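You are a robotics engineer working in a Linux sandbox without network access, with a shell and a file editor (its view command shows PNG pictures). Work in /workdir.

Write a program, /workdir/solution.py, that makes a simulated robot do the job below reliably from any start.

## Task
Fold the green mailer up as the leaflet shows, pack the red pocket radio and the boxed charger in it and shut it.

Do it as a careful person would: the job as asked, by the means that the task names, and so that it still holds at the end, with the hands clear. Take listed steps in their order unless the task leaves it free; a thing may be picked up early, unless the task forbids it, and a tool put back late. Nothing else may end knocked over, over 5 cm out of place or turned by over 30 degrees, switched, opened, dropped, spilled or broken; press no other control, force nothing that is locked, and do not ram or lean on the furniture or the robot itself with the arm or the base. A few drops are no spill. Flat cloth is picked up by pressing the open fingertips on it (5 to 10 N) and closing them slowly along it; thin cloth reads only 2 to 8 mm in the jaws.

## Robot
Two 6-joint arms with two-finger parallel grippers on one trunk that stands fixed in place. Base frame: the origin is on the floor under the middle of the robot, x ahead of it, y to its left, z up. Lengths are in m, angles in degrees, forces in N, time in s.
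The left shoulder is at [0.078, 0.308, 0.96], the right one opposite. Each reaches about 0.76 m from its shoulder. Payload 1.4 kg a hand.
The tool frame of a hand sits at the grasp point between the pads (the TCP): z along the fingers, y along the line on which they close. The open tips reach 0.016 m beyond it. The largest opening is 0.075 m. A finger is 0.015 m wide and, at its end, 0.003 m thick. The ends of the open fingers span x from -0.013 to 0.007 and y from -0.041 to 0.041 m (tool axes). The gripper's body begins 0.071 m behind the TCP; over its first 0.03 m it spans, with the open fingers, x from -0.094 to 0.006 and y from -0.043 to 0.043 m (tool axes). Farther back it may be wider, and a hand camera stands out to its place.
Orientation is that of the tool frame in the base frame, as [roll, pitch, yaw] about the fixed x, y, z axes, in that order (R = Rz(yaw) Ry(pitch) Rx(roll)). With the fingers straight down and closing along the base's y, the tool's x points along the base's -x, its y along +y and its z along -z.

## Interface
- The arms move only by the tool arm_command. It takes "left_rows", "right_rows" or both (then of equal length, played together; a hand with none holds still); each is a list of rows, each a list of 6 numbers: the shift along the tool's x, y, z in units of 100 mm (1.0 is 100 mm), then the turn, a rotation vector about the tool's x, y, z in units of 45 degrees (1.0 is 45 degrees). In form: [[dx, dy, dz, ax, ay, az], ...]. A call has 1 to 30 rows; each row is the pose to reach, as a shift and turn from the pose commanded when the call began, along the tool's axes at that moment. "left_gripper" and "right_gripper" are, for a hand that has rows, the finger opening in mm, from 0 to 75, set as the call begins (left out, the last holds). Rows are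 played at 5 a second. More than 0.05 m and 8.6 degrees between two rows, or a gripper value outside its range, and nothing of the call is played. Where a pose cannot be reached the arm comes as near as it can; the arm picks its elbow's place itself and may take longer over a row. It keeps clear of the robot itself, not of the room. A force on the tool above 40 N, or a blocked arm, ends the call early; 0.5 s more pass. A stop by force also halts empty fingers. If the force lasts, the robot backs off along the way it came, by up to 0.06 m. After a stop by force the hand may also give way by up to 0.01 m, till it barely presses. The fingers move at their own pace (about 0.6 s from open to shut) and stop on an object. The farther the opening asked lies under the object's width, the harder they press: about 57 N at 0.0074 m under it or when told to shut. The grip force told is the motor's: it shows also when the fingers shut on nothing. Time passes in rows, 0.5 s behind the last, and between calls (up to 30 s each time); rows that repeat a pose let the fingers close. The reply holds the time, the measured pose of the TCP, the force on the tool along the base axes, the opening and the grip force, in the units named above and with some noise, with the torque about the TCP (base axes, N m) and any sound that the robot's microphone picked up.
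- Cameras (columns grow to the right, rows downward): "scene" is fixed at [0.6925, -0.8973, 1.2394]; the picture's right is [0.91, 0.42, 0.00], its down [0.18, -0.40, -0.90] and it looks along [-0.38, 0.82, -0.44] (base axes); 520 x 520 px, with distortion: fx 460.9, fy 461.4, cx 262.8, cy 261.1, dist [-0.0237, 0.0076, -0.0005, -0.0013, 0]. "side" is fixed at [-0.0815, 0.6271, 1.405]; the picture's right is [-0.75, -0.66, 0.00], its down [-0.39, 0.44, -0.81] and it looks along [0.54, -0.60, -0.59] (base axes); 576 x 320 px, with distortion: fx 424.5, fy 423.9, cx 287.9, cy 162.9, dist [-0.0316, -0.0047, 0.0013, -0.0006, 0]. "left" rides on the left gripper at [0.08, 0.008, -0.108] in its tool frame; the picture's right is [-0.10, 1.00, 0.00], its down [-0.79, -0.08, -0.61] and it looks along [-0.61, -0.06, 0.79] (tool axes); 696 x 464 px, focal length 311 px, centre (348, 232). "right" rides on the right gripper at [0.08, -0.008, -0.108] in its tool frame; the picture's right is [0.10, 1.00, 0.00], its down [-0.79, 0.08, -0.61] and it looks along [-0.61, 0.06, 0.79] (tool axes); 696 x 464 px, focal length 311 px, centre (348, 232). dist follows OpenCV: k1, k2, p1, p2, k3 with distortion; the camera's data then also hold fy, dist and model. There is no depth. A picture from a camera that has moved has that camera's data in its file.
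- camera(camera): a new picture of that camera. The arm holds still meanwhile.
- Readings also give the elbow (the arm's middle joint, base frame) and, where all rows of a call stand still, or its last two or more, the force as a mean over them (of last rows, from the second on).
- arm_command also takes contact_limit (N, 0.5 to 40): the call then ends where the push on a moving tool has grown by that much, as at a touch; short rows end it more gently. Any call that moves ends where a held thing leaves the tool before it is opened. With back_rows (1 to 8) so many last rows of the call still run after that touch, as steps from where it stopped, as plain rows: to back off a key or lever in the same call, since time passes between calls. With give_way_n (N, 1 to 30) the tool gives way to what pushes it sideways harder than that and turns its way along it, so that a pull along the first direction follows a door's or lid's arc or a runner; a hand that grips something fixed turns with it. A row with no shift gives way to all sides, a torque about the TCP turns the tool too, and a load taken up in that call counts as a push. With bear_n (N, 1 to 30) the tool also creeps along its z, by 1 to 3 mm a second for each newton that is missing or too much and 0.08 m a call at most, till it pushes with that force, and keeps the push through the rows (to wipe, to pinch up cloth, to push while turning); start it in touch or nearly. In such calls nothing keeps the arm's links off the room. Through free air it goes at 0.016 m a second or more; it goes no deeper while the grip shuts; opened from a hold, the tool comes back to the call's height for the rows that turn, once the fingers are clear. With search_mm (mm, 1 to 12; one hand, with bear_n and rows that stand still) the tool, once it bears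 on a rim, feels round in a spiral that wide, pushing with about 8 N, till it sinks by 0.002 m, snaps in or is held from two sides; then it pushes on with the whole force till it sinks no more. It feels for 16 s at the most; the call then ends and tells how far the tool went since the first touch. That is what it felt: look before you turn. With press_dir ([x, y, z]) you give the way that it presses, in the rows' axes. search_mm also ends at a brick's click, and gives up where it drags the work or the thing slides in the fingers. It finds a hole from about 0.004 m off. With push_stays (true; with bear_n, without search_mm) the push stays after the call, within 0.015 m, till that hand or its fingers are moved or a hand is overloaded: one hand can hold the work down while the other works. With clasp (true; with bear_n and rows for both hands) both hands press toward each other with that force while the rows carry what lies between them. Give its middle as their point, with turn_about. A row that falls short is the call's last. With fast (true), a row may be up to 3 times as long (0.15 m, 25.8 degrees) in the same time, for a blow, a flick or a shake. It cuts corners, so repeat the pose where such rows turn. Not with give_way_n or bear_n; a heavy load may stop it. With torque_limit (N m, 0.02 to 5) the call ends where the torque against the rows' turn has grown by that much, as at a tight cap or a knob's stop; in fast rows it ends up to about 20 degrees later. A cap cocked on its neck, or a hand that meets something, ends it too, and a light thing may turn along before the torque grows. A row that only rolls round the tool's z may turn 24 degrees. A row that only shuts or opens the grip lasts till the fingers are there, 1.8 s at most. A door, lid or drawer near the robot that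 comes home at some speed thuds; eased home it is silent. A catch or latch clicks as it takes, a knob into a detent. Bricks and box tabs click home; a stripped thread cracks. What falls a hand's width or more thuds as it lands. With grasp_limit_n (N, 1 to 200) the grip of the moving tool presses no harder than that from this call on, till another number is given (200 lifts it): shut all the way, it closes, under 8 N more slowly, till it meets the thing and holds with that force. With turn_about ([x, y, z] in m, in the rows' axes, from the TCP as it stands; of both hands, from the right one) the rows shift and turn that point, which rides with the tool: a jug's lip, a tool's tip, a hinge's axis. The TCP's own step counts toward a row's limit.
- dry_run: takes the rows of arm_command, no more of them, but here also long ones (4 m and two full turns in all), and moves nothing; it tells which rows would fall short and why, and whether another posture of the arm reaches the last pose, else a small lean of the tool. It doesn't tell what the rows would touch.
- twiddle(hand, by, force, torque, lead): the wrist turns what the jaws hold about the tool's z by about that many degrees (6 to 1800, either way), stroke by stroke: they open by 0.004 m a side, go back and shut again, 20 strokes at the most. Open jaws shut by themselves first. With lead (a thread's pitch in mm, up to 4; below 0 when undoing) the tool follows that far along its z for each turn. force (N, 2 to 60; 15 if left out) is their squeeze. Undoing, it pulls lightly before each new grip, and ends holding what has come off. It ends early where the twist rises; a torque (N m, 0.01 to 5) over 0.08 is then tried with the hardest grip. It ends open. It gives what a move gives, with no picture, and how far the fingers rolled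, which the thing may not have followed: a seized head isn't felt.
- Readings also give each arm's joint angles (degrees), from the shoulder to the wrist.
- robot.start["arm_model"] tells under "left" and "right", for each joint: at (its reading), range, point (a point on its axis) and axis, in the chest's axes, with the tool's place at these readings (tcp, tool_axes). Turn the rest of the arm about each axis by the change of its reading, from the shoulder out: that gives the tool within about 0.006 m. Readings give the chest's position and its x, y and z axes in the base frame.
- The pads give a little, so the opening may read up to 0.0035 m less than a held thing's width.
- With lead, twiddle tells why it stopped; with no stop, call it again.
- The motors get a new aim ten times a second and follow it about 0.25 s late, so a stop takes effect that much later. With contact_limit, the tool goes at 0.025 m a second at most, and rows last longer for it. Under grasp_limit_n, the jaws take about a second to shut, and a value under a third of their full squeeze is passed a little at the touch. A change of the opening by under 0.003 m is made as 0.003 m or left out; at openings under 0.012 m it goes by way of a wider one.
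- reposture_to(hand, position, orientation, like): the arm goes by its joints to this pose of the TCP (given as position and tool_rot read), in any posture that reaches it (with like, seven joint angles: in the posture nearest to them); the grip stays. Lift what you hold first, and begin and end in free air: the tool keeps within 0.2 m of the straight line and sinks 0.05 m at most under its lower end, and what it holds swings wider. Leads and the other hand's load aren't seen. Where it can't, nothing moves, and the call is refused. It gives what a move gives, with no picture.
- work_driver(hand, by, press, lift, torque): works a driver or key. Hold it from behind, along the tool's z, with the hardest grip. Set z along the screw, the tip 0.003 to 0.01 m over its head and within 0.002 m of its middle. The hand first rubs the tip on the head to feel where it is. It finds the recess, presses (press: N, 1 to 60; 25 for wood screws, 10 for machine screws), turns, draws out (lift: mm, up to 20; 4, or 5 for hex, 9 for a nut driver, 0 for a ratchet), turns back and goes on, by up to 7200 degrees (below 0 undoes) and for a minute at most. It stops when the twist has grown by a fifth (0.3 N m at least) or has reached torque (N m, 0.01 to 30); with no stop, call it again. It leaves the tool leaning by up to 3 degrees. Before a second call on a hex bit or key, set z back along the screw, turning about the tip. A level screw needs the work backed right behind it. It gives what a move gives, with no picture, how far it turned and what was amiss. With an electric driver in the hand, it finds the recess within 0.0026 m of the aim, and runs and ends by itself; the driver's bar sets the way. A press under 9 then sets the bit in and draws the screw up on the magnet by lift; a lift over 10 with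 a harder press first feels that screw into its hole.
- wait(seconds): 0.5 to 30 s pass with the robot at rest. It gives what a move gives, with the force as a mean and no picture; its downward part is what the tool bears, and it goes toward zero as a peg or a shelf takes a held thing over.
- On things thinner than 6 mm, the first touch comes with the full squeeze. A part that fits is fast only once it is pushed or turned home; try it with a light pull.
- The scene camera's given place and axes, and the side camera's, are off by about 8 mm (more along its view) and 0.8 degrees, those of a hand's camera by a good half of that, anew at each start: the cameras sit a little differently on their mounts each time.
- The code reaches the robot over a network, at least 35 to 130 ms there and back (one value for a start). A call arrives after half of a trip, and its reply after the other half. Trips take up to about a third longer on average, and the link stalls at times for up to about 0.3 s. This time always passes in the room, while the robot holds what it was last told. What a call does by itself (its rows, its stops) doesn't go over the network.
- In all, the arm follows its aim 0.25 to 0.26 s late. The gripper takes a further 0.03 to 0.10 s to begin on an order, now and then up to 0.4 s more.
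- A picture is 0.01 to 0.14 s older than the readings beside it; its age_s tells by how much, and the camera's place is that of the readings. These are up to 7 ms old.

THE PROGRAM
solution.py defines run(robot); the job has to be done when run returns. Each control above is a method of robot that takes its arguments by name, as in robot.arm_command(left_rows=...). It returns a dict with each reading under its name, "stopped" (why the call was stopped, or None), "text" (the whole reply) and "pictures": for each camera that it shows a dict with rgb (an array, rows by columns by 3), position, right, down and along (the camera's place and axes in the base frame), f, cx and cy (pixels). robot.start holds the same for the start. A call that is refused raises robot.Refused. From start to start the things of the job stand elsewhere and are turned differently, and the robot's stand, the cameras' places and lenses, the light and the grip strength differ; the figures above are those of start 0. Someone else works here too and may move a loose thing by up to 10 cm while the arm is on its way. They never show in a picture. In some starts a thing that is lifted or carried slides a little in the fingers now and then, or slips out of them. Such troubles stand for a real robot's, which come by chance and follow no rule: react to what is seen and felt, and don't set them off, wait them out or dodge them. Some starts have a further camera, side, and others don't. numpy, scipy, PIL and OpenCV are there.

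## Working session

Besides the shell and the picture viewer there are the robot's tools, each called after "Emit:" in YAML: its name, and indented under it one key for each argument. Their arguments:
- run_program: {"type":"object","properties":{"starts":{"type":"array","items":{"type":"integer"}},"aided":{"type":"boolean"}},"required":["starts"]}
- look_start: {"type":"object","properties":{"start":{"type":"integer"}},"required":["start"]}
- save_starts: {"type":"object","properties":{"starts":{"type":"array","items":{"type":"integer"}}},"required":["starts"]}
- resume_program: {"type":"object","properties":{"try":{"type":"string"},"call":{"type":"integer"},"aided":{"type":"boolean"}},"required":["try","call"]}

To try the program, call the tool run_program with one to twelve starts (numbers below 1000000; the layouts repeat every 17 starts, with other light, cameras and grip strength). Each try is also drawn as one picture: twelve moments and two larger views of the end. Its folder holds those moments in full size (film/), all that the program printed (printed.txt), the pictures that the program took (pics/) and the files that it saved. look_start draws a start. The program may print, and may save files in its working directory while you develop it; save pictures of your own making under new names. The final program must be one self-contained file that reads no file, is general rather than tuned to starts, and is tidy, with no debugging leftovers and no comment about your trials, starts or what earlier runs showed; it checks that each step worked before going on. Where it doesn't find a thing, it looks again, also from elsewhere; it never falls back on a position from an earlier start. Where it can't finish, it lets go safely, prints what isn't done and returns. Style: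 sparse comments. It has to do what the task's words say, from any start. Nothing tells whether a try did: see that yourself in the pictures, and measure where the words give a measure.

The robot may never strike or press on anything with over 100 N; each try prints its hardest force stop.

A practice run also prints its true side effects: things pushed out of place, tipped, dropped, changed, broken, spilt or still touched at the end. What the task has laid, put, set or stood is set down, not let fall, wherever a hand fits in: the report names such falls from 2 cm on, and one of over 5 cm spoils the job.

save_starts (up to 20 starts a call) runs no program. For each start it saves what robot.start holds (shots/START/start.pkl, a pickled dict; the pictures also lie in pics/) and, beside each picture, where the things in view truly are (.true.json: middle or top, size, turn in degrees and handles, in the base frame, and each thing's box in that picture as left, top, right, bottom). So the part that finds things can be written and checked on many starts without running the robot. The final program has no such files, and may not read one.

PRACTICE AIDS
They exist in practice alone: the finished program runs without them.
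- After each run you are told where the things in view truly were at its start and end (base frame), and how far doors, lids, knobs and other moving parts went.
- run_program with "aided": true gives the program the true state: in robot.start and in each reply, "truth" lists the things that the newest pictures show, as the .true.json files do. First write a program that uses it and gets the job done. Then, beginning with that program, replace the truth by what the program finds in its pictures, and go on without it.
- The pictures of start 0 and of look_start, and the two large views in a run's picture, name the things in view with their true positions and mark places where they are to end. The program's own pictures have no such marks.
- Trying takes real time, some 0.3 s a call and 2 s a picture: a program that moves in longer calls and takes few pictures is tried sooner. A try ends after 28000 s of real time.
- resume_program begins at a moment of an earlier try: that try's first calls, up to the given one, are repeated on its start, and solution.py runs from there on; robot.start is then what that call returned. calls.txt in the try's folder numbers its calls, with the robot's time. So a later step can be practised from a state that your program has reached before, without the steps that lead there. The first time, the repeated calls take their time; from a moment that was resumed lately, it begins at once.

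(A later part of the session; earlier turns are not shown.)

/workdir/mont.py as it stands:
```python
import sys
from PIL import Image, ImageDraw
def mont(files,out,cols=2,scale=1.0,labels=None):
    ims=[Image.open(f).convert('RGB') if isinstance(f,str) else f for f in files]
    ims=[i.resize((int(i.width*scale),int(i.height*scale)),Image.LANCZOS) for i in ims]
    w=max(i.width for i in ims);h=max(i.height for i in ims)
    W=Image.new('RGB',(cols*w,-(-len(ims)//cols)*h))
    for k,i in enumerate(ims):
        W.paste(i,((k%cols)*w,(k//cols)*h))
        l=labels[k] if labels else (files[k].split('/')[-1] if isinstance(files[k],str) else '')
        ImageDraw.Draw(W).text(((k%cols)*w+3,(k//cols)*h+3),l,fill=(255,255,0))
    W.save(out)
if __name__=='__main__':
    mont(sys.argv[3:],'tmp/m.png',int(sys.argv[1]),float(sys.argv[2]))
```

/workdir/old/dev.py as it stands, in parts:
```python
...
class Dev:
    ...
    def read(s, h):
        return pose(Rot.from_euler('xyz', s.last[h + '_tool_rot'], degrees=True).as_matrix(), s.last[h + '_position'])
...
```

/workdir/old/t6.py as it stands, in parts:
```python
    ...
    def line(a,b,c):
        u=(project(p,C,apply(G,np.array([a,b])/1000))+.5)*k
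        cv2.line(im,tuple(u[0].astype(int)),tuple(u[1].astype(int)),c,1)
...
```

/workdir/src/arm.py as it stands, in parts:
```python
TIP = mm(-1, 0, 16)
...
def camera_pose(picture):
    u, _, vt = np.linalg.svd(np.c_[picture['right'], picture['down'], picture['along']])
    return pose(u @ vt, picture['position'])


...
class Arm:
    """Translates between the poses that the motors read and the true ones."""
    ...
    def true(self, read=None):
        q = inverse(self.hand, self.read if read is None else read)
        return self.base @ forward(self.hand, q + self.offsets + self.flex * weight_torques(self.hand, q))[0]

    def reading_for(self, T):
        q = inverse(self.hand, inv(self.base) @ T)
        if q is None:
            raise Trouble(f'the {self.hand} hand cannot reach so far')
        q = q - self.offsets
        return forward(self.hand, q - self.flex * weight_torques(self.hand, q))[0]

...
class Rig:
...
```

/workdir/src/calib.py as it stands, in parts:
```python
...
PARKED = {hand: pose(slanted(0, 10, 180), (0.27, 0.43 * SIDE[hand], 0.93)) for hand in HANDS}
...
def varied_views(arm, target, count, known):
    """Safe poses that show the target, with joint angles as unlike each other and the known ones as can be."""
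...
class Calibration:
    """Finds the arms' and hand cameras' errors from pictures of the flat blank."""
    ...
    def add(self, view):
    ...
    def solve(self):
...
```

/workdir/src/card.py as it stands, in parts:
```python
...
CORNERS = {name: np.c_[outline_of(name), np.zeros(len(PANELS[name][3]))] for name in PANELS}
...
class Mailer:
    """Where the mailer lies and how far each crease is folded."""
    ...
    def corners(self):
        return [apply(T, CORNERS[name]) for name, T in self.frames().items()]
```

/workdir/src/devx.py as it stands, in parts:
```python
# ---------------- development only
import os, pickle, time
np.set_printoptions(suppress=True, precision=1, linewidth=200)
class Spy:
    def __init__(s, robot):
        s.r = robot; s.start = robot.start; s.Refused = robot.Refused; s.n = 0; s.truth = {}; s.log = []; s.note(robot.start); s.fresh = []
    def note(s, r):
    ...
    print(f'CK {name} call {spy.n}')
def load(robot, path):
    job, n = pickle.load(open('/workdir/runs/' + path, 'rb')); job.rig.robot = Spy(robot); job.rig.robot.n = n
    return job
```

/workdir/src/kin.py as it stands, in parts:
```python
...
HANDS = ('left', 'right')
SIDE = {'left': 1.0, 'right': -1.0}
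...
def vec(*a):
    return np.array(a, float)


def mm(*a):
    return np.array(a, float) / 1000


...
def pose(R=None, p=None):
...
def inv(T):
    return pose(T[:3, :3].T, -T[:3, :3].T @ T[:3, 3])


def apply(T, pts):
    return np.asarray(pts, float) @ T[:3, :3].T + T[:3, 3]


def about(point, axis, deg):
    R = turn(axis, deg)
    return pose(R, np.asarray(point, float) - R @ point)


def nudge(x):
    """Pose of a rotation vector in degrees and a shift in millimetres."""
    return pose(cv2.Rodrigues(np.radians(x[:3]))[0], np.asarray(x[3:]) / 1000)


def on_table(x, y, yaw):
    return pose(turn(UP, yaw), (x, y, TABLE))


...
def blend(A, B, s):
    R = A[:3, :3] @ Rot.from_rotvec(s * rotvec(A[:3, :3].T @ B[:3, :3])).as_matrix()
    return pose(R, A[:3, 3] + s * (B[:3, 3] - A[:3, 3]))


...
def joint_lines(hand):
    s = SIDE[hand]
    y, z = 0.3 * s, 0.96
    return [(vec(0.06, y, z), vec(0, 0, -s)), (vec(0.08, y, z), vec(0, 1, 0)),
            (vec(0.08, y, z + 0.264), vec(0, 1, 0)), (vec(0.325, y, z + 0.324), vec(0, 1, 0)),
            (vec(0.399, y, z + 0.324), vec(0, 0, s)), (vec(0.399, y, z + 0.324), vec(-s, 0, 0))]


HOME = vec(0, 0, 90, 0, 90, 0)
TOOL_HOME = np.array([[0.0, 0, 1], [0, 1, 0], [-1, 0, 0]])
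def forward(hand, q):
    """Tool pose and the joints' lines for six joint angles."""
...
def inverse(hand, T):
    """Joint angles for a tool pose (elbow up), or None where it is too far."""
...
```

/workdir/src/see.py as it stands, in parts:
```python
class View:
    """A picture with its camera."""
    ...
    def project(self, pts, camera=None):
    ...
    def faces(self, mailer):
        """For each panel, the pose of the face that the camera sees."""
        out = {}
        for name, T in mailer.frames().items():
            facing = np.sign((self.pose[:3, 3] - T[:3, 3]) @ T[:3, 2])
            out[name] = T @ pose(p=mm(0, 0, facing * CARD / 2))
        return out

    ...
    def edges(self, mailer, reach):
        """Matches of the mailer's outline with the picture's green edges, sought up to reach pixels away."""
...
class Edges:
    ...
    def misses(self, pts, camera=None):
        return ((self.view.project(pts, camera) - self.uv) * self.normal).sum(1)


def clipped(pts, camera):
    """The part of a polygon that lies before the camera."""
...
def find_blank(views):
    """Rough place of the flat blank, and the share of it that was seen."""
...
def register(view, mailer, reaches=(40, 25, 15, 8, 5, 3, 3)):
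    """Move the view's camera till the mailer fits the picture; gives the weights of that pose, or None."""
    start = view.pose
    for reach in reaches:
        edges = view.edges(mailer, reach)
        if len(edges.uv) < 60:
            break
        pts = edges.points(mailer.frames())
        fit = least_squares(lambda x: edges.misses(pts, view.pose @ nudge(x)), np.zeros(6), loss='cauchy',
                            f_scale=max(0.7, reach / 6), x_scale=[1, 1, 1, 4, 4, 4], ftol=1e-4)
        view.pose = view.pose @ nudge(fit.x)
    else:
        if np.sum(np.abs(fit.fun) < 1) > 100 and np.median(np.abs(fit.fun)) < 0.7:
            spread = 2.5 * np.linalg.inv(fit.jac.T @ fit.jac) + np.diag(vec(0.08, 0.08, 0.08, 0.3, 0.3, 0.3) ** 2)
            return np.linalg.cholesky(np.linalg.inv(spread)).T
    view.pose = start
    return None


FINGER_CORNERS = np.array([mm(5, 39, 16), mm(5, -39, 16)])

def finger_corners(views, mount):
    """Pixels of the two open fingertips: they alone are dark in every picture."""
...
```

Emit:
run_program:
  starts: [3,6]
  aided: true

```text
start 3: the program crashed; ended at 75 s after 37 calls; force stops 0; side effects: none; picture: runs/013_start3/film.png
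truly, at the start (base frame, m): green mailer middle [0.428, 0.02, 0.741], turned -82.0 degrees; red pocket radio middle [0.429, -0.362, 0.749], turned 87.0 degrees; green mailer inside top [0.432, 0.02, 0.743], turned -82.0 degrees; boxed charger middle [0.352, 0.433, 0.748], turned -139.0 degrees; green mailer right front ear middle [0.365, -0.103, 0.741], turned to -0.0 degrees (shut 90.0, open 0.0); green mailer front wall middle [0.348, 0.008, 0.741], turned to 0.0 degrees (shut 90.0, open 0.0); green mailer right outer wall middle [0.445, -0.102, 0.741], turned to -0.0 degrees (shut 90.0, open 0.0); green mailer right wall top middle [0.449, -0.134, 0.741], turned to -0.0 degrees (shut 90.0, open 0.0); green mailer right inner wall middle [0.454, -0.165, 0.741], turned to -0.0 degrees (shut 90.0, open 0.0); green mailer left front ear middle [0.333, 0.12, 0.741], turned to -0.0 degrees (shut 90.0, open 0.0); green mailer left inner wall middle [0.401, 0.204, 0.741], turned to -0.0 degrees (shut 90.0, open 0.0); green mailer left wall top middle [0.406, 0.173, 0.741], turned to -0.0 degrees (shut 90.0, open 0.0); green mailer left outer wall middle [0.41, 0.141, 0.741], turned to -0.0 degrees (shut 90.0, open 0.0); green mailer right back ear middle [0.522, -0.08, 0.741], turned to 0.0 degrees (shut 90.0, open 0.0); green mailer back wall middle [0.507, 0.031, 0.741], turned to -0.0 degrees (shut 90.0, open 0.0); green mailer left back ear middle [0.49, 0.142, 0.741], turned to 0.0 degrees (shut 90.0, open 0.0)
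truly, at the end (base frame, m): green mailer middle [0.428, 0.02, 0.741], turned -82.0 degrees; red pocket radio middle [0.429, -0.362, 0.749], turned 87.0 degrees; green mailer inside top [0.432, 0.02, 0.743], turned -82.0 degrees; boxed charger middle [0.352, 0.433, 0.748], turned -139.0 degrees; green mailer left inner wall middle [0.401, 0.204, 0.741], turned to -0.0 degrees (shut 90.0, open 0.0); green mailer left wall top middle [0.406, 0.173, 0.741], turned to -0.0 degrees (shut 90.0, open 0.0); leaflet middle [0.622, 0.389, 0.873], turned -86.0 degrees; green mailer left front ear middle [0.333, 0.12, 0.741], turned to -0.0 degrees (shut 90.0, open 0.0); green mailer left outer wall middle [0.41, 0.141, 0.741], turned to -0.0 degrees (shut 90.0, open 0.0); green mailer right inner wall middle [0.454, -0.165, 0.741], turned to -0.0 degrees (shut 90.0, open 0.0); green mailer right front ear middle [0.365, -0.103, 0.741], turned to -0.0 degrees (shut 90.0, open 0.0); green mailer right wall top middle [0.449, -0.134, 0.741], turned to -0.0 degrees (shut 90.0, open 0.0); green mailer left back ear middle [0.49, 0.142, 0.741], turned to 0.0 degrees (shut 90.0, open 0.0); green mailer right outer wall middle [0.445, -0.102, 0.741], turned to -0.0 degrees (shut 90.0, open 0.0); green mailer left lid wing middle [0.571, 0.144, 0.741], turned to 0.0 degrees (shut 90.0, open 0.0)
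truly, parts that move: green mailer right front ear turns from 90 (shut) to 0 (open) degrees: -0 at the start, -0 to -0 on the way, -0 at the end; green mailer front wall turns from 90 (shut) to 0 (open) degrees: 0 at the start, 0 to 0 on the way, 0 at the end; green mailer right outer wall turns from 90 (shut) to 0 (open) degrees: -0 at the start, -0 to -0 on the way, -0 at the end; green mailer right wall top turns from 90 (shut) to 0 (open) degrees: -0 at the start, -0 to -0 on the way, -0 at the end; green mailer right inner wall turns from 90 (shut) to 0 (open) degrees: -0 at the start, -0 to -0 on the way, -0 at the end; green mailer left front ear turns from 90 (shut) to 0 (open) degrees: -0 at the start, -0 to -0 on the way, -0 at the end; green mailer left inner wall turns from 90 (shut) to 0 (open) degrees: -0 at the start, -0 to -0 on the way, -0 at the end; green mailer left wall top turns from 90 (shut) to 0 (open) degrees: -0 at the start, -0 to -0 on the way, -0 at the end
time: 1.5
left_position: [0.2864, 0.174, 0.9942]
left_tool_rot: [-179.7, 0.7, 179.9]
left_force: [-0.7, -0.5, 0.7]
left_moment: [0.0, -0.03, 0.0]
left_grip_width: 0.075
left_finger_force: 0.2
left_joint angles: [25.0, 5.0, 0.0, 96.0, 78.2, 90.0, 24.9]
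left_elbow: [0.0989, 0.282, 1.2231]
right_positi
[408.6  26.5 740. ] -80.65602258865043 {'name': 'green mailer', 'centre': [0.428, 0.02, 0.741], 'size': [0.186, 0.103, 0.003], 'yaw': -82.0, 'tilt': 0, 'foot_top_z': [0.74, 0.743]} 16 16 4.160686259999999
[[-0.7 -0.3  0.4  3.6  1.   4.3  0.1 -0.6  0.   1.6  3.6 -3.9 -0.   0.1 -0.5 -2.3  2.1  4.6 -0.1 -0. ]
 [ 0.8  0.  -0.  -0.2 -2.3 -0.2  0.1 -0.6 -0.  -1.6 -3.6 -1.   0.5 -0.6  0.2  1.4 -1.8  1.  -0.1 -0. ]]
rms 1.025633683497207
Traceback (most recent call last):
  File "solution.py", line 714, in run
    pickle.dump((log, cal.sights, cal.corners, cal.views, cal.errors, P), open('cal.pkl', 'wb'))
    ~~~~~~~~~~~^^^^^^^^^^^^^^^^^^^^^^^^^^^^^^^^^^^^^^^^^^^^^^^^^^^^^^^^^^^^^^^^^^^^^^^^^^^^^^^^^
_pickle.PicklingError: Can't pickle <class '<run_path>.View'>: import of module '<run_path>' failed

start 6: the program crashed; ended at 76 s after 37 calls; force stops 0; side effects: none; picture: runs/013_start6/film.png
truly, at the start (base frame, m): green mailer middle [0.548, -0.133, 0.741], turned 53.0 degrees; red pocket radio middle [0.703, -0.307, 0.749], turned -6.0 degrees; green mailer inside top [0.545, -0.13, 0.743], turned 53.0 degrees; boxed charger middle [0.511, 0.251, 0.748], turned 159.0 degrees; green mailer left back ear middle [0.417, -0.174, 0.741], turned to 0.0 degrees (shut 90.0, open 0.0); green mailer left inner wall middle [0.435, -0.281, 0.741], turned to -0.0 degrees (shut 90.0, open 0.0); green mailer left wall top middle [0.454, -0.256, 0.741], turned to -0.0 degrees (shut 90.0, open 0.0); green mailer left lid wing middle [0.358, -0.118, 0.741], turned to 0.0 degrees (shut 90.0, open 0.0); green mailer left outer wall middle [0.474, -0.23, 0.741], turned to -0.0 degrees (shut 90.0, open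 0.0); green mailer left front ear middle [0.543, -0.27, 0.741], turned to -0.0 degrees (shut 90.0, open 0.0); green mailer back wall middle [0.484, -0.084, 0.741], turned to -0.0 degrees (shut 90.0, open 0.0); green mailer lid middle [0.421, -0.036, 0.741], turned to -0.0 degrees (shut 90.0, open 0.0); green mailer tuck flap middle [0.361, 0.01, 0.741], turned to -0.0 degrees (shut 90.0, open 0.0); green mailer front wall middle [0.612, -0.182, 0.741], turned to 0.0 degrees (shut 90.0, open 0.0); green mailer right lid wing middle [0.484, 0.046, 0.741], turned to 0.0 degrees (shut 90.0, open 0.0); green mailer right back ear middle [0.553, 0.004, 0.741], turned to 0.0 degrees (shut 90.0, open 0.0)
truly, at the end (base frame, m): green mailer middle [0.548, -0.133, 0.741], turned 53.0 degrees; red pocket radio middle [0.703, -0.307, 0.749], turned -6.0 degrees; green mailer inside top [0.545, -0.13, 0.743], turned 53.0 degrees; boxed charger middle [0.511, 0.251, 0.748], turned 159.0 degrees; green mailer left inner wall middle [0.435, -0.281, 0.741], turned to -0.0 degrees (shut 90.0, open 0.0); green mailer left wall top middle [0.454, -0.256, 0.741], turned to -0.0 degrees (shut 90.0, open 0.0); green mailer left outer wall middle [0.474, -0.23, 0.741], turned to -0.0 degrees (shut 90.0, open 0.0); green mailer left back ear middle [0.417, -0.174, 0.741], turned to 0.0 degrees (shut 90.0, open 0.0); green mailer left front ear middle [0.543, -0.27, 0.741], turned to -0.0 degrees (shut 90.0, open 0.0); green mailer left lid wing middle [0.358, -0.118, 0.741], turned to 0.0 degrees (shut 90.0, open 0.0); green mailer back wall middle [0.484, -0.084, 0.741], turned to -0.0 degrees (shut 90.0, open 0.0)
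truly, parts that move: green mailer left back ear turns from 90 (shut) to 0 (open) degrees: 0 at the start, 0 to 0 on the way, 0 at the end; green mailer left inner wall turns from 90 (shut) to 0 (open) degrees: -0 at the start, -0 to -0 on the way, -0 at the end; green mailer left wall top turns from 90 (shut) to 0 (open) degrees: -0 at the start, -0 to -0 on the way, -0 at the end; green mailer left lid wing turns from 90 (shut) to 0 (open) degrees: 0 at the start, 0 to 0 on the way, 0 at the end; green mailer left outer wall turns from 90 (shut) to 0 (open) degrees: -0 at the start, -0 to -0 on the way, -0 at the end; green mailer left front ear turns from 90 (shut) to 0 (open) degrees: -0 at the start, -0 to -0 on the way, -0 at the end; green mailer back wall turns from 90 (shut) to 0 (open) degrees: -0 at the start, -0 to -0 on the way, -0 at the end; green mailer lid turns from 90 (shut) to 0 (open) degrees: -0 at the start, -0 to -0 on the way, -0 at the end
time: 1.6
left_position: [0.2837, 0.4285, 1.0032]
left_tool_rot: [179.5, 0.0, -179.9]
left_force: [0.4, -0.3, -0.3]
left_moment: [-0.01, 0.03, 0.05]
left_grip_width: 0.0751
left_finger_force: 0.0
left_joint angles: [-25.4, 5.3, 0.0, 93.7, 80.7, 90.5, -25.3]
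left_elbow: [0.1001, 0.3191, 1.223]
right_
[ 536.9 -129.2  740. ] 52.891940029257206 {'name': 'green mailer', 'centre': [0.548, -0.133, 0.741], 'size': [0.186, 0.103, 0.003], 'yaw': 53.0, 'tilt': 0, 'foot_top_z': [0.74, 0.743]} 16 16 4.015696699
[[ 0.5 -0.2 -0.1  1.   3.2 -3.6  0.1 -0.5 -0.  -0.4 -1.7  0.5  0.1  0.1 -0.8  3.5  6.   7.9 -0.1 -0.1]
 [ 0.2 -0.2 -0.5  0.6 -0.3 -3.3  0.  -0.6  0.   0.4  1.7 -3.1 -0.1  0.  -0.1  4.4 -4.4  6.3 -0.1 -0. ]]
rms 3.6271084610220683
Traceback (most recent call last):
  File "solution.py", line 714, in run
    pickle.dump((log, cal.sights, cal.corners, cal.views, cal.errors, P), open('cal.pkl', 'wb'))
    ~~~~~~~~~~~^^^^^^^^^^^^^^^^^^^^^^^^^^^^^^^^^^^^^^^^^^^^^^^^^^^^^^^^^^^^^^^^^^^^^^^^^^^^^^^^^
_pickle.PicklingError: Can't pickle <class '<run_path>.View'>: import of module '<run_path>' failed
```

```bash
cd /workdir; python3 - <<'E'
s=open('src/devx.py').read()
s=s.replace("import os, pickle, time\n","import os, pickle, time, sys, types\ndef pickles():\n    if __name__ != '__main__':\n        m = types.ModuleType(__name__); m.__dict__.update(globals()); sys.modules[__name__] = m\n")
s=s.replace("s.r = robot; s.start","pickles(); s.r = robot; s.start").replace("def load(robot, path):\n","def load(robot, path):\n    pickles()\n")
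open('src/devx.py','w').write(s)
E
cat > lib.py <<'E'
import glob,json,pickle,sys,time,os
from PIL import Image
from mont import mont
for f in ('kin','card','arm','see','calib'): exec(open(f'/workdir/src/{f}.py').read())
np.set_printoptions(suppress=True,precision=2,linewidth=200)
def readpic(f):
    p=json.load(open(f[:-4]+'.json')); p['rgb']=np.array(Image.open(f).convert('RGB')); return p
def draw(v,mailer=None,edges=None):
    im=v.rgb.copy()
    if mailer is not None:
        for n,T in v.faces(mailer).items():
            pts=clipped(apply(T,CORNERS[n]),v.pose)
            if len(pts)>2: cv2.polylines(im,[np.round(v.project(pts)*8).astype(np.int32)],True,(255,0,255),1,cv2.LINE_AA,3)
    if edges is not None:
        for u in edges.uv: cv2.circle(im,(int(u[0]+.5),int(u[1]+.5)),1,(255,255,0),-1)
    return Image.fromarray(im)
class U(pickle.Unpickler):
    def find_class(s,m,n): return globals()[n] if m=='<run_path>' else super().find_class(m,n)
def unp(f): return U(open(f,'rb')).load()
E
cat runs/013_start3/pics/000_left.json; cat > t2.py <<'E'
exec(open('lib.py').read())
out={}
for run,k in (('013_start3',3),('013_start6',6),('004_start3',3),('004_start2',2)):
    S=pickle.load(open(f'shots/{k}/start.pkl','rb'))
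    class R: start=S
    rig=Rig(R); cal=Calibration(rig)
    place=find_blank([View(S['pictures'][c],c) for c in ('scene','left','right')])[0]
    cal.places.append(place); ims=[]
    for f in sorted(glob.glob(f'runs/{run}/pics/*.png')):
        c=f.split('_')[-1][:-4]
        if c not in HANDS or '000_' in f: continue
        v=View(readpic(f),c); v.tool=v.pose@inv(rig.arms[c].stated_mount); ok=cal.add(v)
        ims.append(draw(v,Mailer(place)))
    wide={h:[v for i,v in enumerate([v for v in cal.views if v.camera==h]) if '013' in run or i%3==0] for h in HANDS}
    for h in HANDS: cal.corners[h]=(wide[h][0],finger_corners(wide[h],rig.arms[h].stated_mount))
    cal.solve(); n=len(cal.sights)
    print(run,n,np.linalg.norm(cal.fit.fun[40:40+6*n].reshape(-1,6),axis=1).round(1)); print(cal.errors)
    out[run]=(cal.sights,cal.corners,{h:rig.arms[h].stated_mount for h in HANDS},place)
    if k==6: mont(ims,'tmp/m.png',4,0.5,labels=[str(i) for i in range(len(ims))])
pickle.dump(out,open('tmp/cal.pkl','wb'))
E
python3 t2.py
```

```text
{"position": [0.2048, 0.1832, 1.1009], "right": [0.0998, 0.995, -0.0051], "down": [0.7801, -0.0751, 0.6212], "along": [0.6177, -0.066, -0.7836], "f": 310.6, "cx": 348.0, "cy": 232.0, "age_s": 0.037}013_start3 16 [2.1 1.3 4.1 2.3 1.6 2.2 0.9 3.  3.3 2.1 2.7 1.6 2.7 0.9 1.1 3. ]
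[[-0.67 -0.25  0.35  3.56  1.04  4.3   0.08 -0.62  0.    1.57  3.57 -3.93 -0.02  0.14 -0.47 -2.32  2.1   4.61 -0.08 -0.04]
 [ 0.77  0.04 -0.02 -0.21 -2.32 -0.18  0.09 -0.64 -0.   -1.57 -3.57 -0.95  0.46 -0.64  0.17  1.38 -1.77  1.02 -0.06 -0.01]]
013_start6 16 [2.5 2.  4.9 2.7 3.6 4.6 2.4 3.1 2.1 2.1 3.3 1.9 1.5 1.6 0.9 1.1]
[[ 0.55 -0.17 -0.13  0.96  3.16 -3.59  0.08 -0.5  -0.   -0.4  -1.74  0.51  0.11  0.12 -0.85  3.47  5.99  7.92 -0.12 -0.15]
 [ 0.24 -0.17 -0.48  0.56 -0.28 -3.32  0.   -0.61  0.    0.4   1.74 -3.05 -0.08  0.03 -0.13  4.43 -4.38  6.31 -0.07 -0.  ]]
004_start3 44 [1.9 2.2 0.9 2.  3.  1.7 2.3 1.  1.1 1.9 2.3 1.5 1.2 2.8 1.7 2.  1.3 1.5 2.8 2.9 1.7 1.7 1.8 1.4 2.9 1.3 1.4 0.8 1.5 2.1 0.6 1.7 1.6 1.5 1.2 0.7 2.6 2.8 1.6 1.9 3.9 1.5 2.1 1.6]
[[-0.68 -0.26  0.31  3.59  1.15  4.25 -0.01 -0.53  0.    1.25  3.   -4.22 -0.05  0.14 -0.44 -2.33  2.2   4.16 -0.03  0.06]
 [ 0.53  0.17 -0.26  0.04 -2.3   0.06  0.04 -0.69 -0.   -1.25 -3.   -2.98  0.4  -0.44 -0.03  0.64 -1.66 -0.62 -0.14  0.08]]
004_start2 44 [1.  2.2 2.2 0.8 3.  1.  1.7 1.3 2.4 1.9 1.3 1.5 1.9 1.9 1.  1.  2.9 1.2 1.4 3.2 1.4 2.3 1.1 2.3 3.3 2.3 2.3 1.5 1.8 1.8 2.7 1.8 1.5 1.8 1.7 2.1 3.5 1.8 1.2 3.  1.9 1.6 1.6 3.6]
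[[-1.22  0.04  0.78 -1.89 -2.05 -1.7  -0.06 -1.12  0.    1.58  2.88 -0.58 -0.38 -0.38  0.55 -3.08  1.84  4.81 -0.08  0.05]
 [ 0.35  0.01  0.17 -2.59 -1.5  -0.37 -0.06 -0.82 -0.   -1.58 -2.88  0.15 -0.14  0.29  0.21  5.16 -0.77  1.88  0.01  0.05]]
```

View /workdir/tmp/m.png

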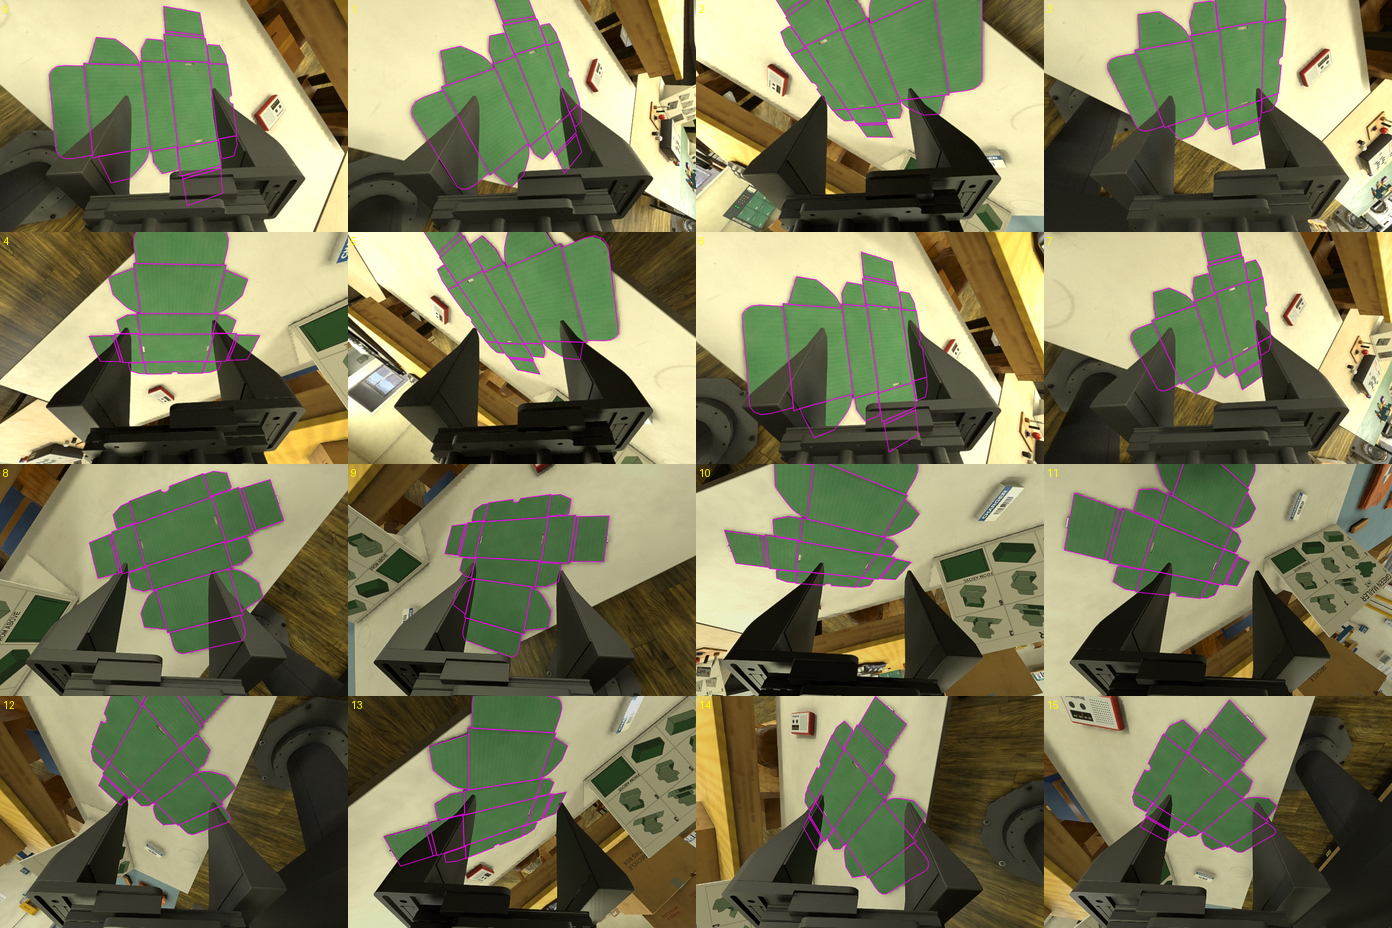

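```bash
cd /workdir; cat > t3.py <<'E'
exec(open('lib.py').read())
out=unp('tmp/cal.pkl')
truth={}
for run in out:
    k=int(run.split('start')[1]); th=json.load(open(f'shots/{k}/pics/000_scene.true.json'))['things']
    M=[t for t in th if t['name']=='green mailer'][0]; truth[run]=on_table(*M['centre'][:2],M['yaw'])
D=vec(1.2,1.2,1.2,3,3,3, .1,.1,.01,1,1,1, .5,.5,.5,4,4,4,.02,.02,.1,.1)
G=vec(1,1,1,1,1,1, 1,1,10,10,10, 5,5, 1,1,1)
runs=list(out)
def sh(h): return pose(p=(0.06,0.3*SIDE[h],0.96))
def res(x,det=False):
    g=x[:len(G)];o=[g/G*0.3];k=len(G);info=[]
    for run in runs:
        sights,corners,mounts,place=out[run]
        P=truth[run]@nudge((0,0,x[k],x[k+1],x[k+2],0));o.append(x[k:k+3]/(.3,.5,.5));k+=3
        for h in HANDS:
            e=x[k:k+len(D)];k+=len(D);o.append(e/D);s=SIDE[h]
            base=sh(h)@nudge(e[6:12]+vec(s*g[6],g[7],0,g[8],s*g[9],g[10]))@inv(sh(h));mount=mounts[h]@nudge(e[12:18]+vec(g[13],s*g[14],s*g[15],0,0,0));fl=g[:6]+vec(0,e[18],e[19],e[20],e[21],0)
            r=[]
            for hand,q,tq,ep,seen,W in sights:
                if hand!=h: continue
                E=seen@inv(P)@base@forward(h,q+e[:6]+fl*tq)[0]@mount
                d=np.r_[np.degrees(cv2.Rodrigues(E[:3,:3])[0].ravel()),1000*E[:3,3]];o.append(W@d);r.append(d)
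            v,uv=corners[h];o.append((v.project(FINGER_CORNERS+mm(g[11],0,g[12]),mount)-uv).ravel()/.4)
            info.append((run,h,e,np.sqrt(np.mean(np.square(r),0))))
    return info if det else np.concatenate(o)
x=np.zeros(len(G)+len(runs)*(3+2*len(D)))
r=least_squares(res,x,max_nfev=6);print('cost',r.cost,len(r.fun));g=r.x[:len(G)]
sd=np.sqrt(np.diag(np.linalg.inv(r.jac.T@r.jac)))[:len(G)]
print('flex',g[:6],sd[:6],'\nbase',g[6:11],sd[6:11],'\ntip',g[11:13],sd[11:13],'cam',g[13:],sd[13:])
for i in res(r.x,True): print(*i)
print(np.mean([s[2] for s in out[runs[2]][0]],0),np.std([s[2] for s in out[runs[2]][0]],0))
E
time python3 t3.py
```

```text
cost 659.9683270629477 956
flex [0.   0.04 0.05 0.29 0.49 2.03] [3.33 0.01 0.02 0.05 0.09 0.96] 
base [-0.02 -0.89  2.52  1.42 -1.27] [0.06 0.07 0.52 0.44 0.56] 
tip [ 1.86 -1.51] [0.13 0.3 ] cam [-0.04  0.25 -0.44] [0.18 0.18 0.18]
013_start3 left [-0.6   1.45 -0.57  3.53  1.01  3.76 -0.14  0.01 -0.    4.59 -1.41 -0.85 -0.08 -0.02  0.02 -2.77  1.26  3.78 -0.04 -0.   -0.05 -0.14] [0.18 0.18 0.12 1.38 1.66 0.7 ]
013_start3 right [-0.04 -0.01 -0.01 -0.18 -2.37 -0.08  0.01  0.06  0.   -0.61 -1.97 -0.33  0.38 -0.35 -0.39  1.48 -2.4  -0.66  0.02  0.01  0.05  0.04] [0.15 0.12 0.12 0.89 1.12 0.36]
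013_start6 left [ 1.08  1.65 -1.2   1.19  3.16 -6.28 -0.04 -0.2  -0.    1.69 -2.    0.57  0.06  1.45 -3.15 -0.08  8.07  4.23 -0.02 -0.01 -0.14 -0.39] [0.39 0.43 0.21 4.14 3.84 1.18]
013_start6 right [ 0.36  0.31 -0.52  0.45 -0.3  -2.76 -0.04  0.    0.   -0.21  0.2  -1.2  -0.17  0.54 -0.75  3.93 -5.09  4.16  0.01  0.01 -0.01  0.1 ] [0.14 0.14 0.09 1.36 0.96 0.55]
004_start3 left [-0.48  1.07 -0.38  3.48  1.09  3.92 -0.07  0.04 -0.    5.52 -0.81 -0.48 -0.   -0.02 -0.19 -2.63  1.64  4.33 -0.03  0.02  0.11  0.06] [0.11 0.07 0.13 0.57 0.64 0.52]
004_start3 right [ 0.03  0.23 -0.05 -0.08 -2.32 -0.15  0.02  0.13  0.   -0.54 -3.04 -0.43  0.39 -0.28 -0.4   1.13 -2.28 -1.03  0.01 -0.01 -0.09  0.14] [0.17 0.14 0.1  0.71 0.69 0.57]
004_start2 left [-0.65 -0.51  0.97 -1.79 -2.08 -1.4   0.09 -0.15  0.   -2.73 -0.27  0.53 -0.41 -0.74  1.18 -3.    1.27  3.65  0.03 -0.01 -0.    0.07] [0.14 0.12 0.11 0.55 0.77 0.34]
004_start2 right [-0.16 -0.2   0.2  -2.46 -1.56 -0.09 -0.14  0.09 -0.   -6.28 -0.49  1.46 -0.17  0.7  -0.48  4.96 -1.21  0.19  0.03 -0.01  0.14  0.13] [0.12 0.19 0.16 1.06 0.85 0.59]
[ 0.    8.1   4.68  0.3  -0.    0.  ] [0.   1.65 0.37 0.24 0.19 0.01]
real	0m23.950s
user	0m24.622s
sys	0m0.076s
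```

```bash
cd /workdir; python3 - <<'E'
s=open('src/see.py').read()
s=s.replace('''        fit = least_squares(lambda x: edges.misses(pts, view.pose @ nudge(x)), np.zeros(6), loss='cauchy',
                            f_scale=max(0.7, reach / 6), x_scale=[1, 1, 1, 4, 4, 4], ftol=1e-4)
        view.pose = view.pose @ nudge(fit.x)''','''        fit = least_squares(lambda x: np.r_[edges.misses(pts, view.pose @ nudge(x[:6])) + x[6], reach * x[6] / 2],
                            np.zeros(7), loss='cauchy', f_scale=max(0.7, reach / 6), x_scale=[1, 1, 1, 4, 4, 4, 1], ftol=1e-4)
        view.pose = view.pose @ nudge(fit.x[:6])
        view.bias = fit.x[6], np.median(np.abs(fit.fun)), len(fit.fun)''')
s=s.replace("2.5 * np.linalg.inv(fit.jac.T @ fit.jac) +","2.5 * np.linalg.inv(fit.jac.T @ fit.jac)[:6, :6] +")
s=s.replace("mm(5, 39, 16), mm(5, -39, 16)","mm(6.8, 39, 14.5), mm(6.8, -39, 14.5)")
open('src/see.py','w').write(s)
s=open('t2.py').read()
s=s.replace("print(cal.errors)","print(np.mean([v.bias for v in cal.views if v.camera=='left'],0),np.mean([v.bias for v in cal.views if v.camera=='right'],0))")
open('t2.py','w').write(s)
E
python3 t2.py; python3 t3.py
```

```text
013_start3 16 [2.7 1.9 3.5 1.6 1.9 0.8 1.7 1.7 3.3 1.9 1.3 1.4 1.9 0.9 1.  3.7]
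[ -0.5    0.16 238.25] [ -0.39   0.16 254.75]
013_start6 16 [2.5 1.5 3.  1.7 2.7 2.7 2.5 2.1 1.4 1.9 2.2 1.7 1.2 2.6 1.3 1.9]
[ -0.45   0.17 223.75] [ -0.37   0.16 265.62]
004_start3 44 [1.8 2.  1.1 1.5 2.5 2.3 1.8 1.  1.6 2.7 1.9 2.2 1.7 3.2 2.6 1.4 1.  1.6 2.2 3.5 1.7 2.4 0.9 1.7 2.8 1.  1.4 1.1 1.6 1.5 1.3 2.  1.2 1.7 1.3 0.9 2.1 1.6 1.4 1.9 3.3 2.  2.4 2. ]
[ -0.39   0.15 204.41] [ -0.26   0.15 203.91]
004_start2 44 [1.4 1.6 2.8 2.  1.7 1.2 2.2 1.3 2.2 1.7 1.4 1.5 2.  1.5 1.3 1.  3.1 1.2 1.5 2.2 1.5 3.1 1.2 2.6 2.8 1.8 1.9 1.9 2.  1.8 2.4 2.2 2.  1.  1.9 1.5 2.9 1.4 1.3 2.  1.6 2.  1.6 2.5]
[ -0.39   0.15 191.55] [ -0.52   0.16 209.45]
cost 642.0260839828837 956
flex [0.   0.04 0.05 0.31 0.55 1.93] [3.33 0.01 0.02 0.06 0.1  0.95] 
base [ 0.   -0.9   2.82  1.06 -1.32] [0.07 0.07 0.53 0.45 0.6 ] 
tip [-0.1  0.2] [0.13 0.32] cam [-0.01  0.26 -0.46] [0.18 0.18 0.18]
013_start3 left [-0.64  1.36 -0.54  3.48  0.96  3.66 -0.16  0.01 -0.    4.5  -1.19 -1.05 -0.07 -0.02  0.05 -2.78  1.34  4.11 -0.04 -0.   -0.03 -0.16] [0.18 0.16 0.12 1.3  1.68 1.04]
013_start3 right [-0.03 -0.07 -0.02 -0.14 -2.35  0.    0.01  0.07  0.   -0.54 -2.08 -0.44  0.38 -0.31 -0.44  1.42 -2.32 -0.29  0.02  0.01  0.06  0.05] [0.14 0.18 0.14 1.39 0.96 0.59]
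013_start6 left [ 1.12  1.53 -1.16  1.14  3.13 -6.32 -0.02 -0.23 -0.    1.79 -2.19  0.56  0.05  1.42 -3.17  0.05  8.09  4.58 -0.01 -0.01 -0.11 -0.37] [0.34 0.45 0.16 4.05 3.45 1.29]
013_start6 right [ 0.34  0.3  -0.47  0.37 -0.28 -2.82 -0.    0.02  0.   -0.15  0.29 -0.89 -0.19  0.52 -0.7   3.97 -5.    4.39  0.01  0.01 -0.02  0.09] [0.12 0.12 0.08 1.24 0.93 0.81]
004_start3 left [-0.49  1.03 -0.43  3.55  1.07  3.85 -0.09  0.04 -0.    5.35 -0.66 -0.75 -0.02 -0.03 -0.19 -2.61  1.66  4.56 -0.04  0.02  0.12  0.06] [0.12 0.08 0.14 0.58 0.7  0.9 ]
004_start3 right [ 0.02  0.03  0.1  -0.17 -2.33 -0.12  0.02  0.15  0.   -0.43 -2.99 -0.26  0.41 -0.27 -0.44  1.14 -2.17 -0.72  0.01 -0.   -0.09  0.14] [0.16 0.11 0.1  0.55 0.64 0.59]
004_start2 left [-0.59 -0.69  1.13 -1.87 -2.05 -1.4   0.11 -0.14  0.   -2.81 -0.34  0.57 -0.4  -0.71  1.14 -3.    1.34  4.02  0.03 -0.01 -0.03  0.07] [0.14 0.15 0.12 0.71 0.81 0.49]
004_start2 right [-0.17 -0.2   0.26 -2.51 -1.6  -0.17 -0.2   0.07 -0.   -6.14 -0.19  1.52 -0.17  0.66 -0.47  5.03 -1.12  0.42  0.02 -0.01  0.11  0.13] [0.12 0.19 0.15 0.96 0.76 0.46]
[ 0.    8.1   4.68  0.3  -0.    0.  ] [0.   1.65 0.37 0.24 0.19 0.01]
```

```bash
cd /workdir; cat > t4.py <<'E'
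exec(open('lib.py').read())
out=unp('tmp/cal.pkl')
def sh(h): return pose(p=(0.06,0.3*SIDE[h],0.96))
def fwd(h,q,tw):
    T=np.eye(4)
    for j,((p,a),d) in enumerate(zip(joint_lines(h),q-HOME)):
        T=T@about(p,a,d)
        if tw is not None and j<5: T=T@pose(p=p)@nudge(tw[6*j:6*j+6])@pose(p=-p)
    return T@pose(TOOL_HOME,vec(0.5653,0.3*SIDE[h],1.24))
sets={}
for run,(sights,corners,mounts,place) in out.items():
    k=int(run.split('start')[1]); th=json.load(open(f'shots/{k}/pics/000_scene.true.json'))['things']
    M=[t for t in th if t['name']=='green mailer'][0]
    for h in HANDS: sets.setdefault((k,h),[[],corners[h],mounts[h],on_table(*M['centre'][:2],M['yaw'])])[0].extend(s for s in sights if s[0]==h)
base=[1.2,1,1,3,3,3, .7,.7,.01,5,5,3, .5,.5,.5,4,4,4]
def variant(name):
    D=list(base)+[0]*(6+6+30+12+6)
    if 'f' in name: D[18:24]=[0,.03,.03,.15,.15,0]
    if 'g' in name: D[24:30]=[.01]*6
    if 't' in name: D[30:60]=[.3,.3,.3,1.5,1.5,1.5]*5
    if 'h' in name: D[60:72]=[.5]*12
    if 'p' in name: D[72:78]=[0,0,0,.3,.3,.3]
    return np.array(D)
def model(e,h,s,mount,P,tw):
    _,q,tq,_,seen,W=s;r=np.radians(q)
    qq=q+e[:6]+(vec(0,.04,.05,.35,.5,0)+e[18:24])*tq+e[24:30]*(q-vec(20,30,90,20,90,0))+e[60:66]*np.sin(2*r)+e[66:72]*np.cos(2*r)+e[72:78]*np.tanh(tq/.05)
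    T=sh(h)@nudge(e[6:12]+vec(0,-.7,0,0,0,0))@inv(sh(h))@fwd(h,qq,e[30:60] if tw else None);m=mount@nudge(e[12:18])
    E=seen@inv(P)@T@m
    tip=apply(inv(P)@T,TIP)-apply(inv(seen)@inv(m),TIP)
    return W@np.r_[np.degrees(cv2.Rodrigues(E[:3,:3])[0].ravel()),1000*E[:3,3]],tip*1000
for name in ('','f','g','t','h','p','fgt'):
    D=variant(name);on=D>0;line=[]
    for (k,h),(S,(v,uv),mount,P) in sets.items():
        def res(y,S):
            e=np.zeros(len(D));e[on]=y*D[on]
            return np.concatenate([y,(v.project(FINGER_CORNERS,mount@nudge(e[12:18]))-uv).ravel()/.4]+[model(e,h,s,mount,P,'t' in name)[0] for s in S])
        # linearised
        y=np.zeros(on.sum())
        for _ in range(2):
            r0=res(y,S);J=np.array([(res(y+1e-3*d,S)-r0)/1e-3 for d in np.eye(len(y))]).T;y=y-np.linalg.lstsq(J,r0,rcond=None)[0]
        r0=res(y,S);n=len(y);errs=[];rng=np.random.default_rng(0)
        for _ in range(12):
            tr=rng.permutation(len(S));m=min(7,len(S)-1);idx=np.r_[np.arange(n+4),np.concatenate([n+4+6*i+np.arange(6) for i in tr[:m]])]
            y2=y-np.linalg.lstsq(J[idx],r0[idx],rcond=None)[0];e=np.zeros(len(D));e[on]=y2*D[on]
            errs+=[model(e,h,S[i],mount,P,'t' in name)[1] for i in tr[m:]]
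        ev=(r0@r0+np.linalg.slogdet(J.T@J)[1])/2
        line.append(f'{k}{h[0]} {ev:.0f} {np.sqrt(np.mean(np.square(errs),0)).round(1)}')
        if name=='' : print(k,h,(y*D[on]).round(1))
    print(name,*line,sep=' | ')
E
time python3 t4.py
```

```text
3 left [ 0.6 -0.1  0.3  3.5  1.   4.2  0.1  0.  -0.  17.9  3.5 -3.3 -0.   0.2 -0.5 -2.6  1.7  4. ]
3 right [-0.6  0.3 -0.3 -0.2 -2.3 -0.1 -0.   0.  -0.  -0.3 -2.7 -0.9  0.4 -0.6  0.1  1.5 -2.3 -0.2]
6 left [ 0.6  2.6 -0.9  0.9  3.1 -6.7 -0.9 -1.3 -0.   2.5 -6.3 -0.1  0.1  1.8 -3.7  0.1  8.1  5.3]
6 right [ 0.3  0.4 -0.8  0.6 -0.3 -3.4  0.1 -0.1  0.   2.3 -2.5 -3.4 -0.2  0.  -0.1  4.6 -4.9  5. ]
2 left [-0.4  0.2  0.8 -2.1 -2.1 -1.7  0.1 -0.4  0.  -4.   2.5  1.5 -0.4 -0.3  0.5 -3.2  1.3  4.4]
2 right [-0.5  0.2  0.  -2.6 -1.6 -0.4 -0.2 -0.1 -0.  -9.7 -0.6  1.2 -0.1  0.2  0.1  5.5 -1.1  0.9]
 | 3l 138 [1.  0.8 0.6] | 3r 121 [0.8 0.7 0.6] | 6l 226 [4.3 2.1 1.4] | 6r 63 [1.1 1.1 0.7] | 2l 99 [0.6 0.7 0.6] | 2r 101 [0.7 0.5 0.7]
f | 3l 139 [1.  0.8 0.6] | 3r 122 [0.8 0.6 0.6] | 6l 219 [4.2 2.1 1.3] | 6r 63 [1.1 1.  0.6] | 2l 100 [0.6 0.7 0.6] | 2r 102 [0.8 0.5 0.7]
g | 3l 136 [1.1 0.8 0.7] | 3r 129 [0.8 0.6 0.7] | 6l 211 [4.1 2.  1.5] | 6r 67 [1.1 0.9 0.3] | 2l 102 [0.7 0.7 0.5] | 2r 108 [0.8 0.5 0.7]
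t | 3l 140 [1.3 0.8 0.6] | 3r 125 [0.8 0.7 0.6] | 6l 189 [4.2 2.1 1.2] | 6r 69 [1.  1.1 0.6] | 2l 105 [0.7 0.9 0.5] | 2r 103 [0.8 0.6 0.7]
h | 3l 148 [1.2 0.9 0.7] | 3r 134 [1.  0.8 0.8] | 6l 206 [4.5 2.1 1.4] | 6r 74 [1.  0.9 0.1] | 2l 111 [0.7 0.8 0.6] | 2r 118 [1.  0.7 0.8]
p | 3l 134 [1.  0.8 0.6] | 3r 119 [0.8 0.7 0.7] | 6l 205 [3.2 2.  2.1] | 6r 63 [0.9 1.  0.5] | 2l 101 [0.6 0.7 0.6] | 2r 99 [0.8 0.6 0.7]
fgt | 3l 147 [1.2 0.8 0.7] | 3r 133 [0.8 0.7 0.7] | 6l 193 [4.1 2.3 1.3] | 6r 74 [1.  1.  0.5] | 2l 112 [0.7 0.9 0.5] | 2r 112 [0.8 0.6 0.7]
real	0m15.991s
user	0m16.269s
sys	0m0.080s
```

```bash
cd /workdir; cat > t5.py <<'E'
exec(open('lib.py').read())
ims=[]
for run,k in (('013_start6',6),('013_start3',3)):
  S=pickle.load(open(f'shots/{k}/start.pkl','rb'))
  for h in HANDS:
    V=[View(readpic(f),h) for f in sorted(glob.glob(f'runs/{run}/pics/*_{h}.png'))[1:]]
    a=Arm(h,S);uv=finger_corners(V,a.mount);print(uv)
    im=np.max([v.rgb for v in V],0);k=4;x0,y0=220,160;im=cv2.resize(im[y0:y0+90,x0:x0+260],None,fx=k,fy=k,interpolation=cv2.INTER_CUBIC)
    for u in ([] if uv is None else uv): cv2.circle(im,(int((u[0]-x0+.5)*k),int((u[1]-y0+.5)*k)),2,(255,0,0),-1)
    ims.append(Image.fromarray(im))
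mont(ims,'tmp/m.png',2,0.65,labels='abcd')
# friction
for run,k in (('013_start6',6),('013_start3',3)):
  S=pickle.load(open(f'shots/{k}/start.pkl','rb'));place=find_blank([View(S['pictures'][c],c) for c in ('scene','left','right')])[0]
  for h in HANDS:
    a=Arm(h,S);Ts=varied_views(a,apply(place,mm(0,50,0)),16,[]);prev=PARKED[h];rows=[]
    for T,f in zip(Ts,sorted(glob.glob(f'runs/{run}/pics/*_{h}.png'))[1:]):
        c=a.reading_for(T);q=inverse(h,c);dq=q-inverse(h,blend(a.reading_for(prev),c,0.9));prev=T
        qr=inverse(h,camera_pose(readpic(f))@inv(a.mount));rows.append(np.r_[qr-q,dq])
    A=np.array(rows);print(k,h)
    for j in range(6):
        o=np.argsort(A[:,6+j]);print('  ',j+1,' '.join(f'{A[i,6+j]:+.1f}:{A[i,j]:+.2f}' for i in o))
E
python3 t5.py
```

```text
[[428.1  175.5 ]
 [250.23 174.5 ]]
[[426.22 212.  ]
 [250.1  196.75]]
[[439.42 183.75]
 [265.13 197.75]]
[[432.84 210.25]
 [263.25 196.25]]
6 left
   1 -2.5:+0.08 -1.1:+0.12 -1.0:+0.31 -0.9:+0.15 -0.5:+0.10 +0.8:-0.08 +0.9:-0.20 +2.4:+0.08
   2 -4.0:+0.33 -3.2:+0.15 -3.2:+0.25 -2.1:+0.50 -1.9:+0.42 -1.7:+0.30 -0.8:+0.22 +11.5:-0.20
   3 -18.9:+0.28 +0.2:-0.65 +1.7:+0.13 +5.4:-0.10 +5.5:+0.38 +6.0:+0.32 +7.9:-0.12 +10.9:+0.16
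   4 -13.6:+0.06 -6.9:-0.48 -6.8:+0.22 -6.4:+0.14 -3.5:-0.14 +0.2:-0.18 +1.5:+0.23 +5.0:-0.38
   5 -4.6:+0.33 -4.4:+0.09 -2.3:+0.08 -1.8:-0.07 -0.2:+0.09 +1.8:-0.37 +2.5:-0.16 +4.3:-0.26
   6 -19.1:+0.19 -17.2:+0.30 -11.3:+0.26 -2.9:+0.31 -2.8:+0.34 +6.8:-0.08 +9.3:-0.02 +15.9:-0.22
6 right
   1 -3.6:-0.15 -2.7:+0.06 -1.2:+0.15 -0.3:+0.51 +1.5:-0.11 +1.7:-0.08 +2.6:+0.05 +3.0:-0.12
   2 -5.7:+0.25 -5.1:+0.34 -2.8:+0.21 -1.0:+0.00 -0.6:+0.27 +4.5:-0.77 +5.5:-0.76 +7.1:-0.67
   3 -11.0:+0.72 -8.4:+0.37 -7.8:+1.15 +4.5:+0.08 +4.8:-0.19 +4.9:+0.16 +7.0:-0.65 +8.1:-0.32
   4 -6.3:-0.14 -5.9:+1.03 -5.9:+0.57 -5.1:-0.15 -3.1:+0.27 +2.8:-0.14 +5.8:-0.61 +7.0:-0.08
   5 -4.2:+0.27 -3.8:+0.14 -2.7:+0.45 -0.8:+0.42 +0.9:+0.08 +2.0:-0.15 +3.0:-0.20 +6.0:-0.30
   6 -10.0:+0.14 -9.2:+0.36 -8.8:+0.40 -4.8:+0.54 -3.8:+0.22 -3.7:+1.01 +13.8:-0.03 +14.3:-0.15
3 left
   1 -5.5:+0.53 -5.1:-0.15 -1.7:+0.02 -1.2:+0.19 +1.0:+0.31 +1.4:+0.13 +3.2:+0.04 +5.1:+0.10
   2 -5.9:+0.13 -2.6:-0.01 -0.6:+0.19 +3.2:+0.15 +4.4:-0.92 +4.5:-0.67 +7.9:-0.47 +15.6:-1.37
   3 -27.4:+2.58 -11.9:+0.74 -8.6:+1.11 -7.1:+0.08 -5.6:+0.68 +2.5:+0.21 +7.7:-0.21 +11.2:-0.10
   4 -11.4:+0.37 -10.5:+0.41 +0.1:-0.09 +5.2:-0.13 +6.3:-0.41 +7.5:+0.14 +8.5:-0.74 +12.4:-1.17
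   5 -9.9:+0.56 -3.5:-0.05 -1.2:+0.08 -0.9:+0.20 -0.4:+0.32 +0.3:-0.21 +1.6:-0.18 +4.0:-0.05
   6 -21.8:+0.41 -17.5:+0.17 -5.6:+0.36 +0.2:-0.11 +5.4:+0.43 +7.3:-0.07 +8.2:-0.08 +14.6:-0.20
3 right
   1 -3.3:-0.14 -2.8:+0.24 -1.7:+0.36 -1.1:-0.32 -0.9:+0.11 +0.0:-0.13 +2.4:-0.05 +6.2:+0.03
   2 -3.3:-0.01 -2.7:+0.07 -2.6:+0.29 -1.7:+0.07 -0.8:+0.39 +2.4:+0.07 +3.2:-0.25 +11.6:+0.43
   3 -19.6:-0.95 -5.0:-0.06 +1.9:-0.54 +2.8:-0.36 +2.9:+0.21 +5.5:-0.19 +6.3:+0.26 +6.5:+0.13
   4 -7.7:-0.31 -6.1:+0.03 -4.2:+0.05 -0.6:+0.33 -0.6:+0.03 -0.4:+0.20 +4.9:+0.44 +5.2:+0.73
   5 -4.5:+0.17 -4.2:+0.46 -3.2:+0.44 -2.5:+0.05 -1.3:+0.14 -1.1:+0.28 +3.1:-0.26 +8.5:-0.29
   6 -19.6:+0.43 -12.7:+0.61 -3.5:+0.35 -2.5:-0.17 -2.3:+0.29 -1.6:+0.22 +16.1:-0.26 +16.1:-0.36
```

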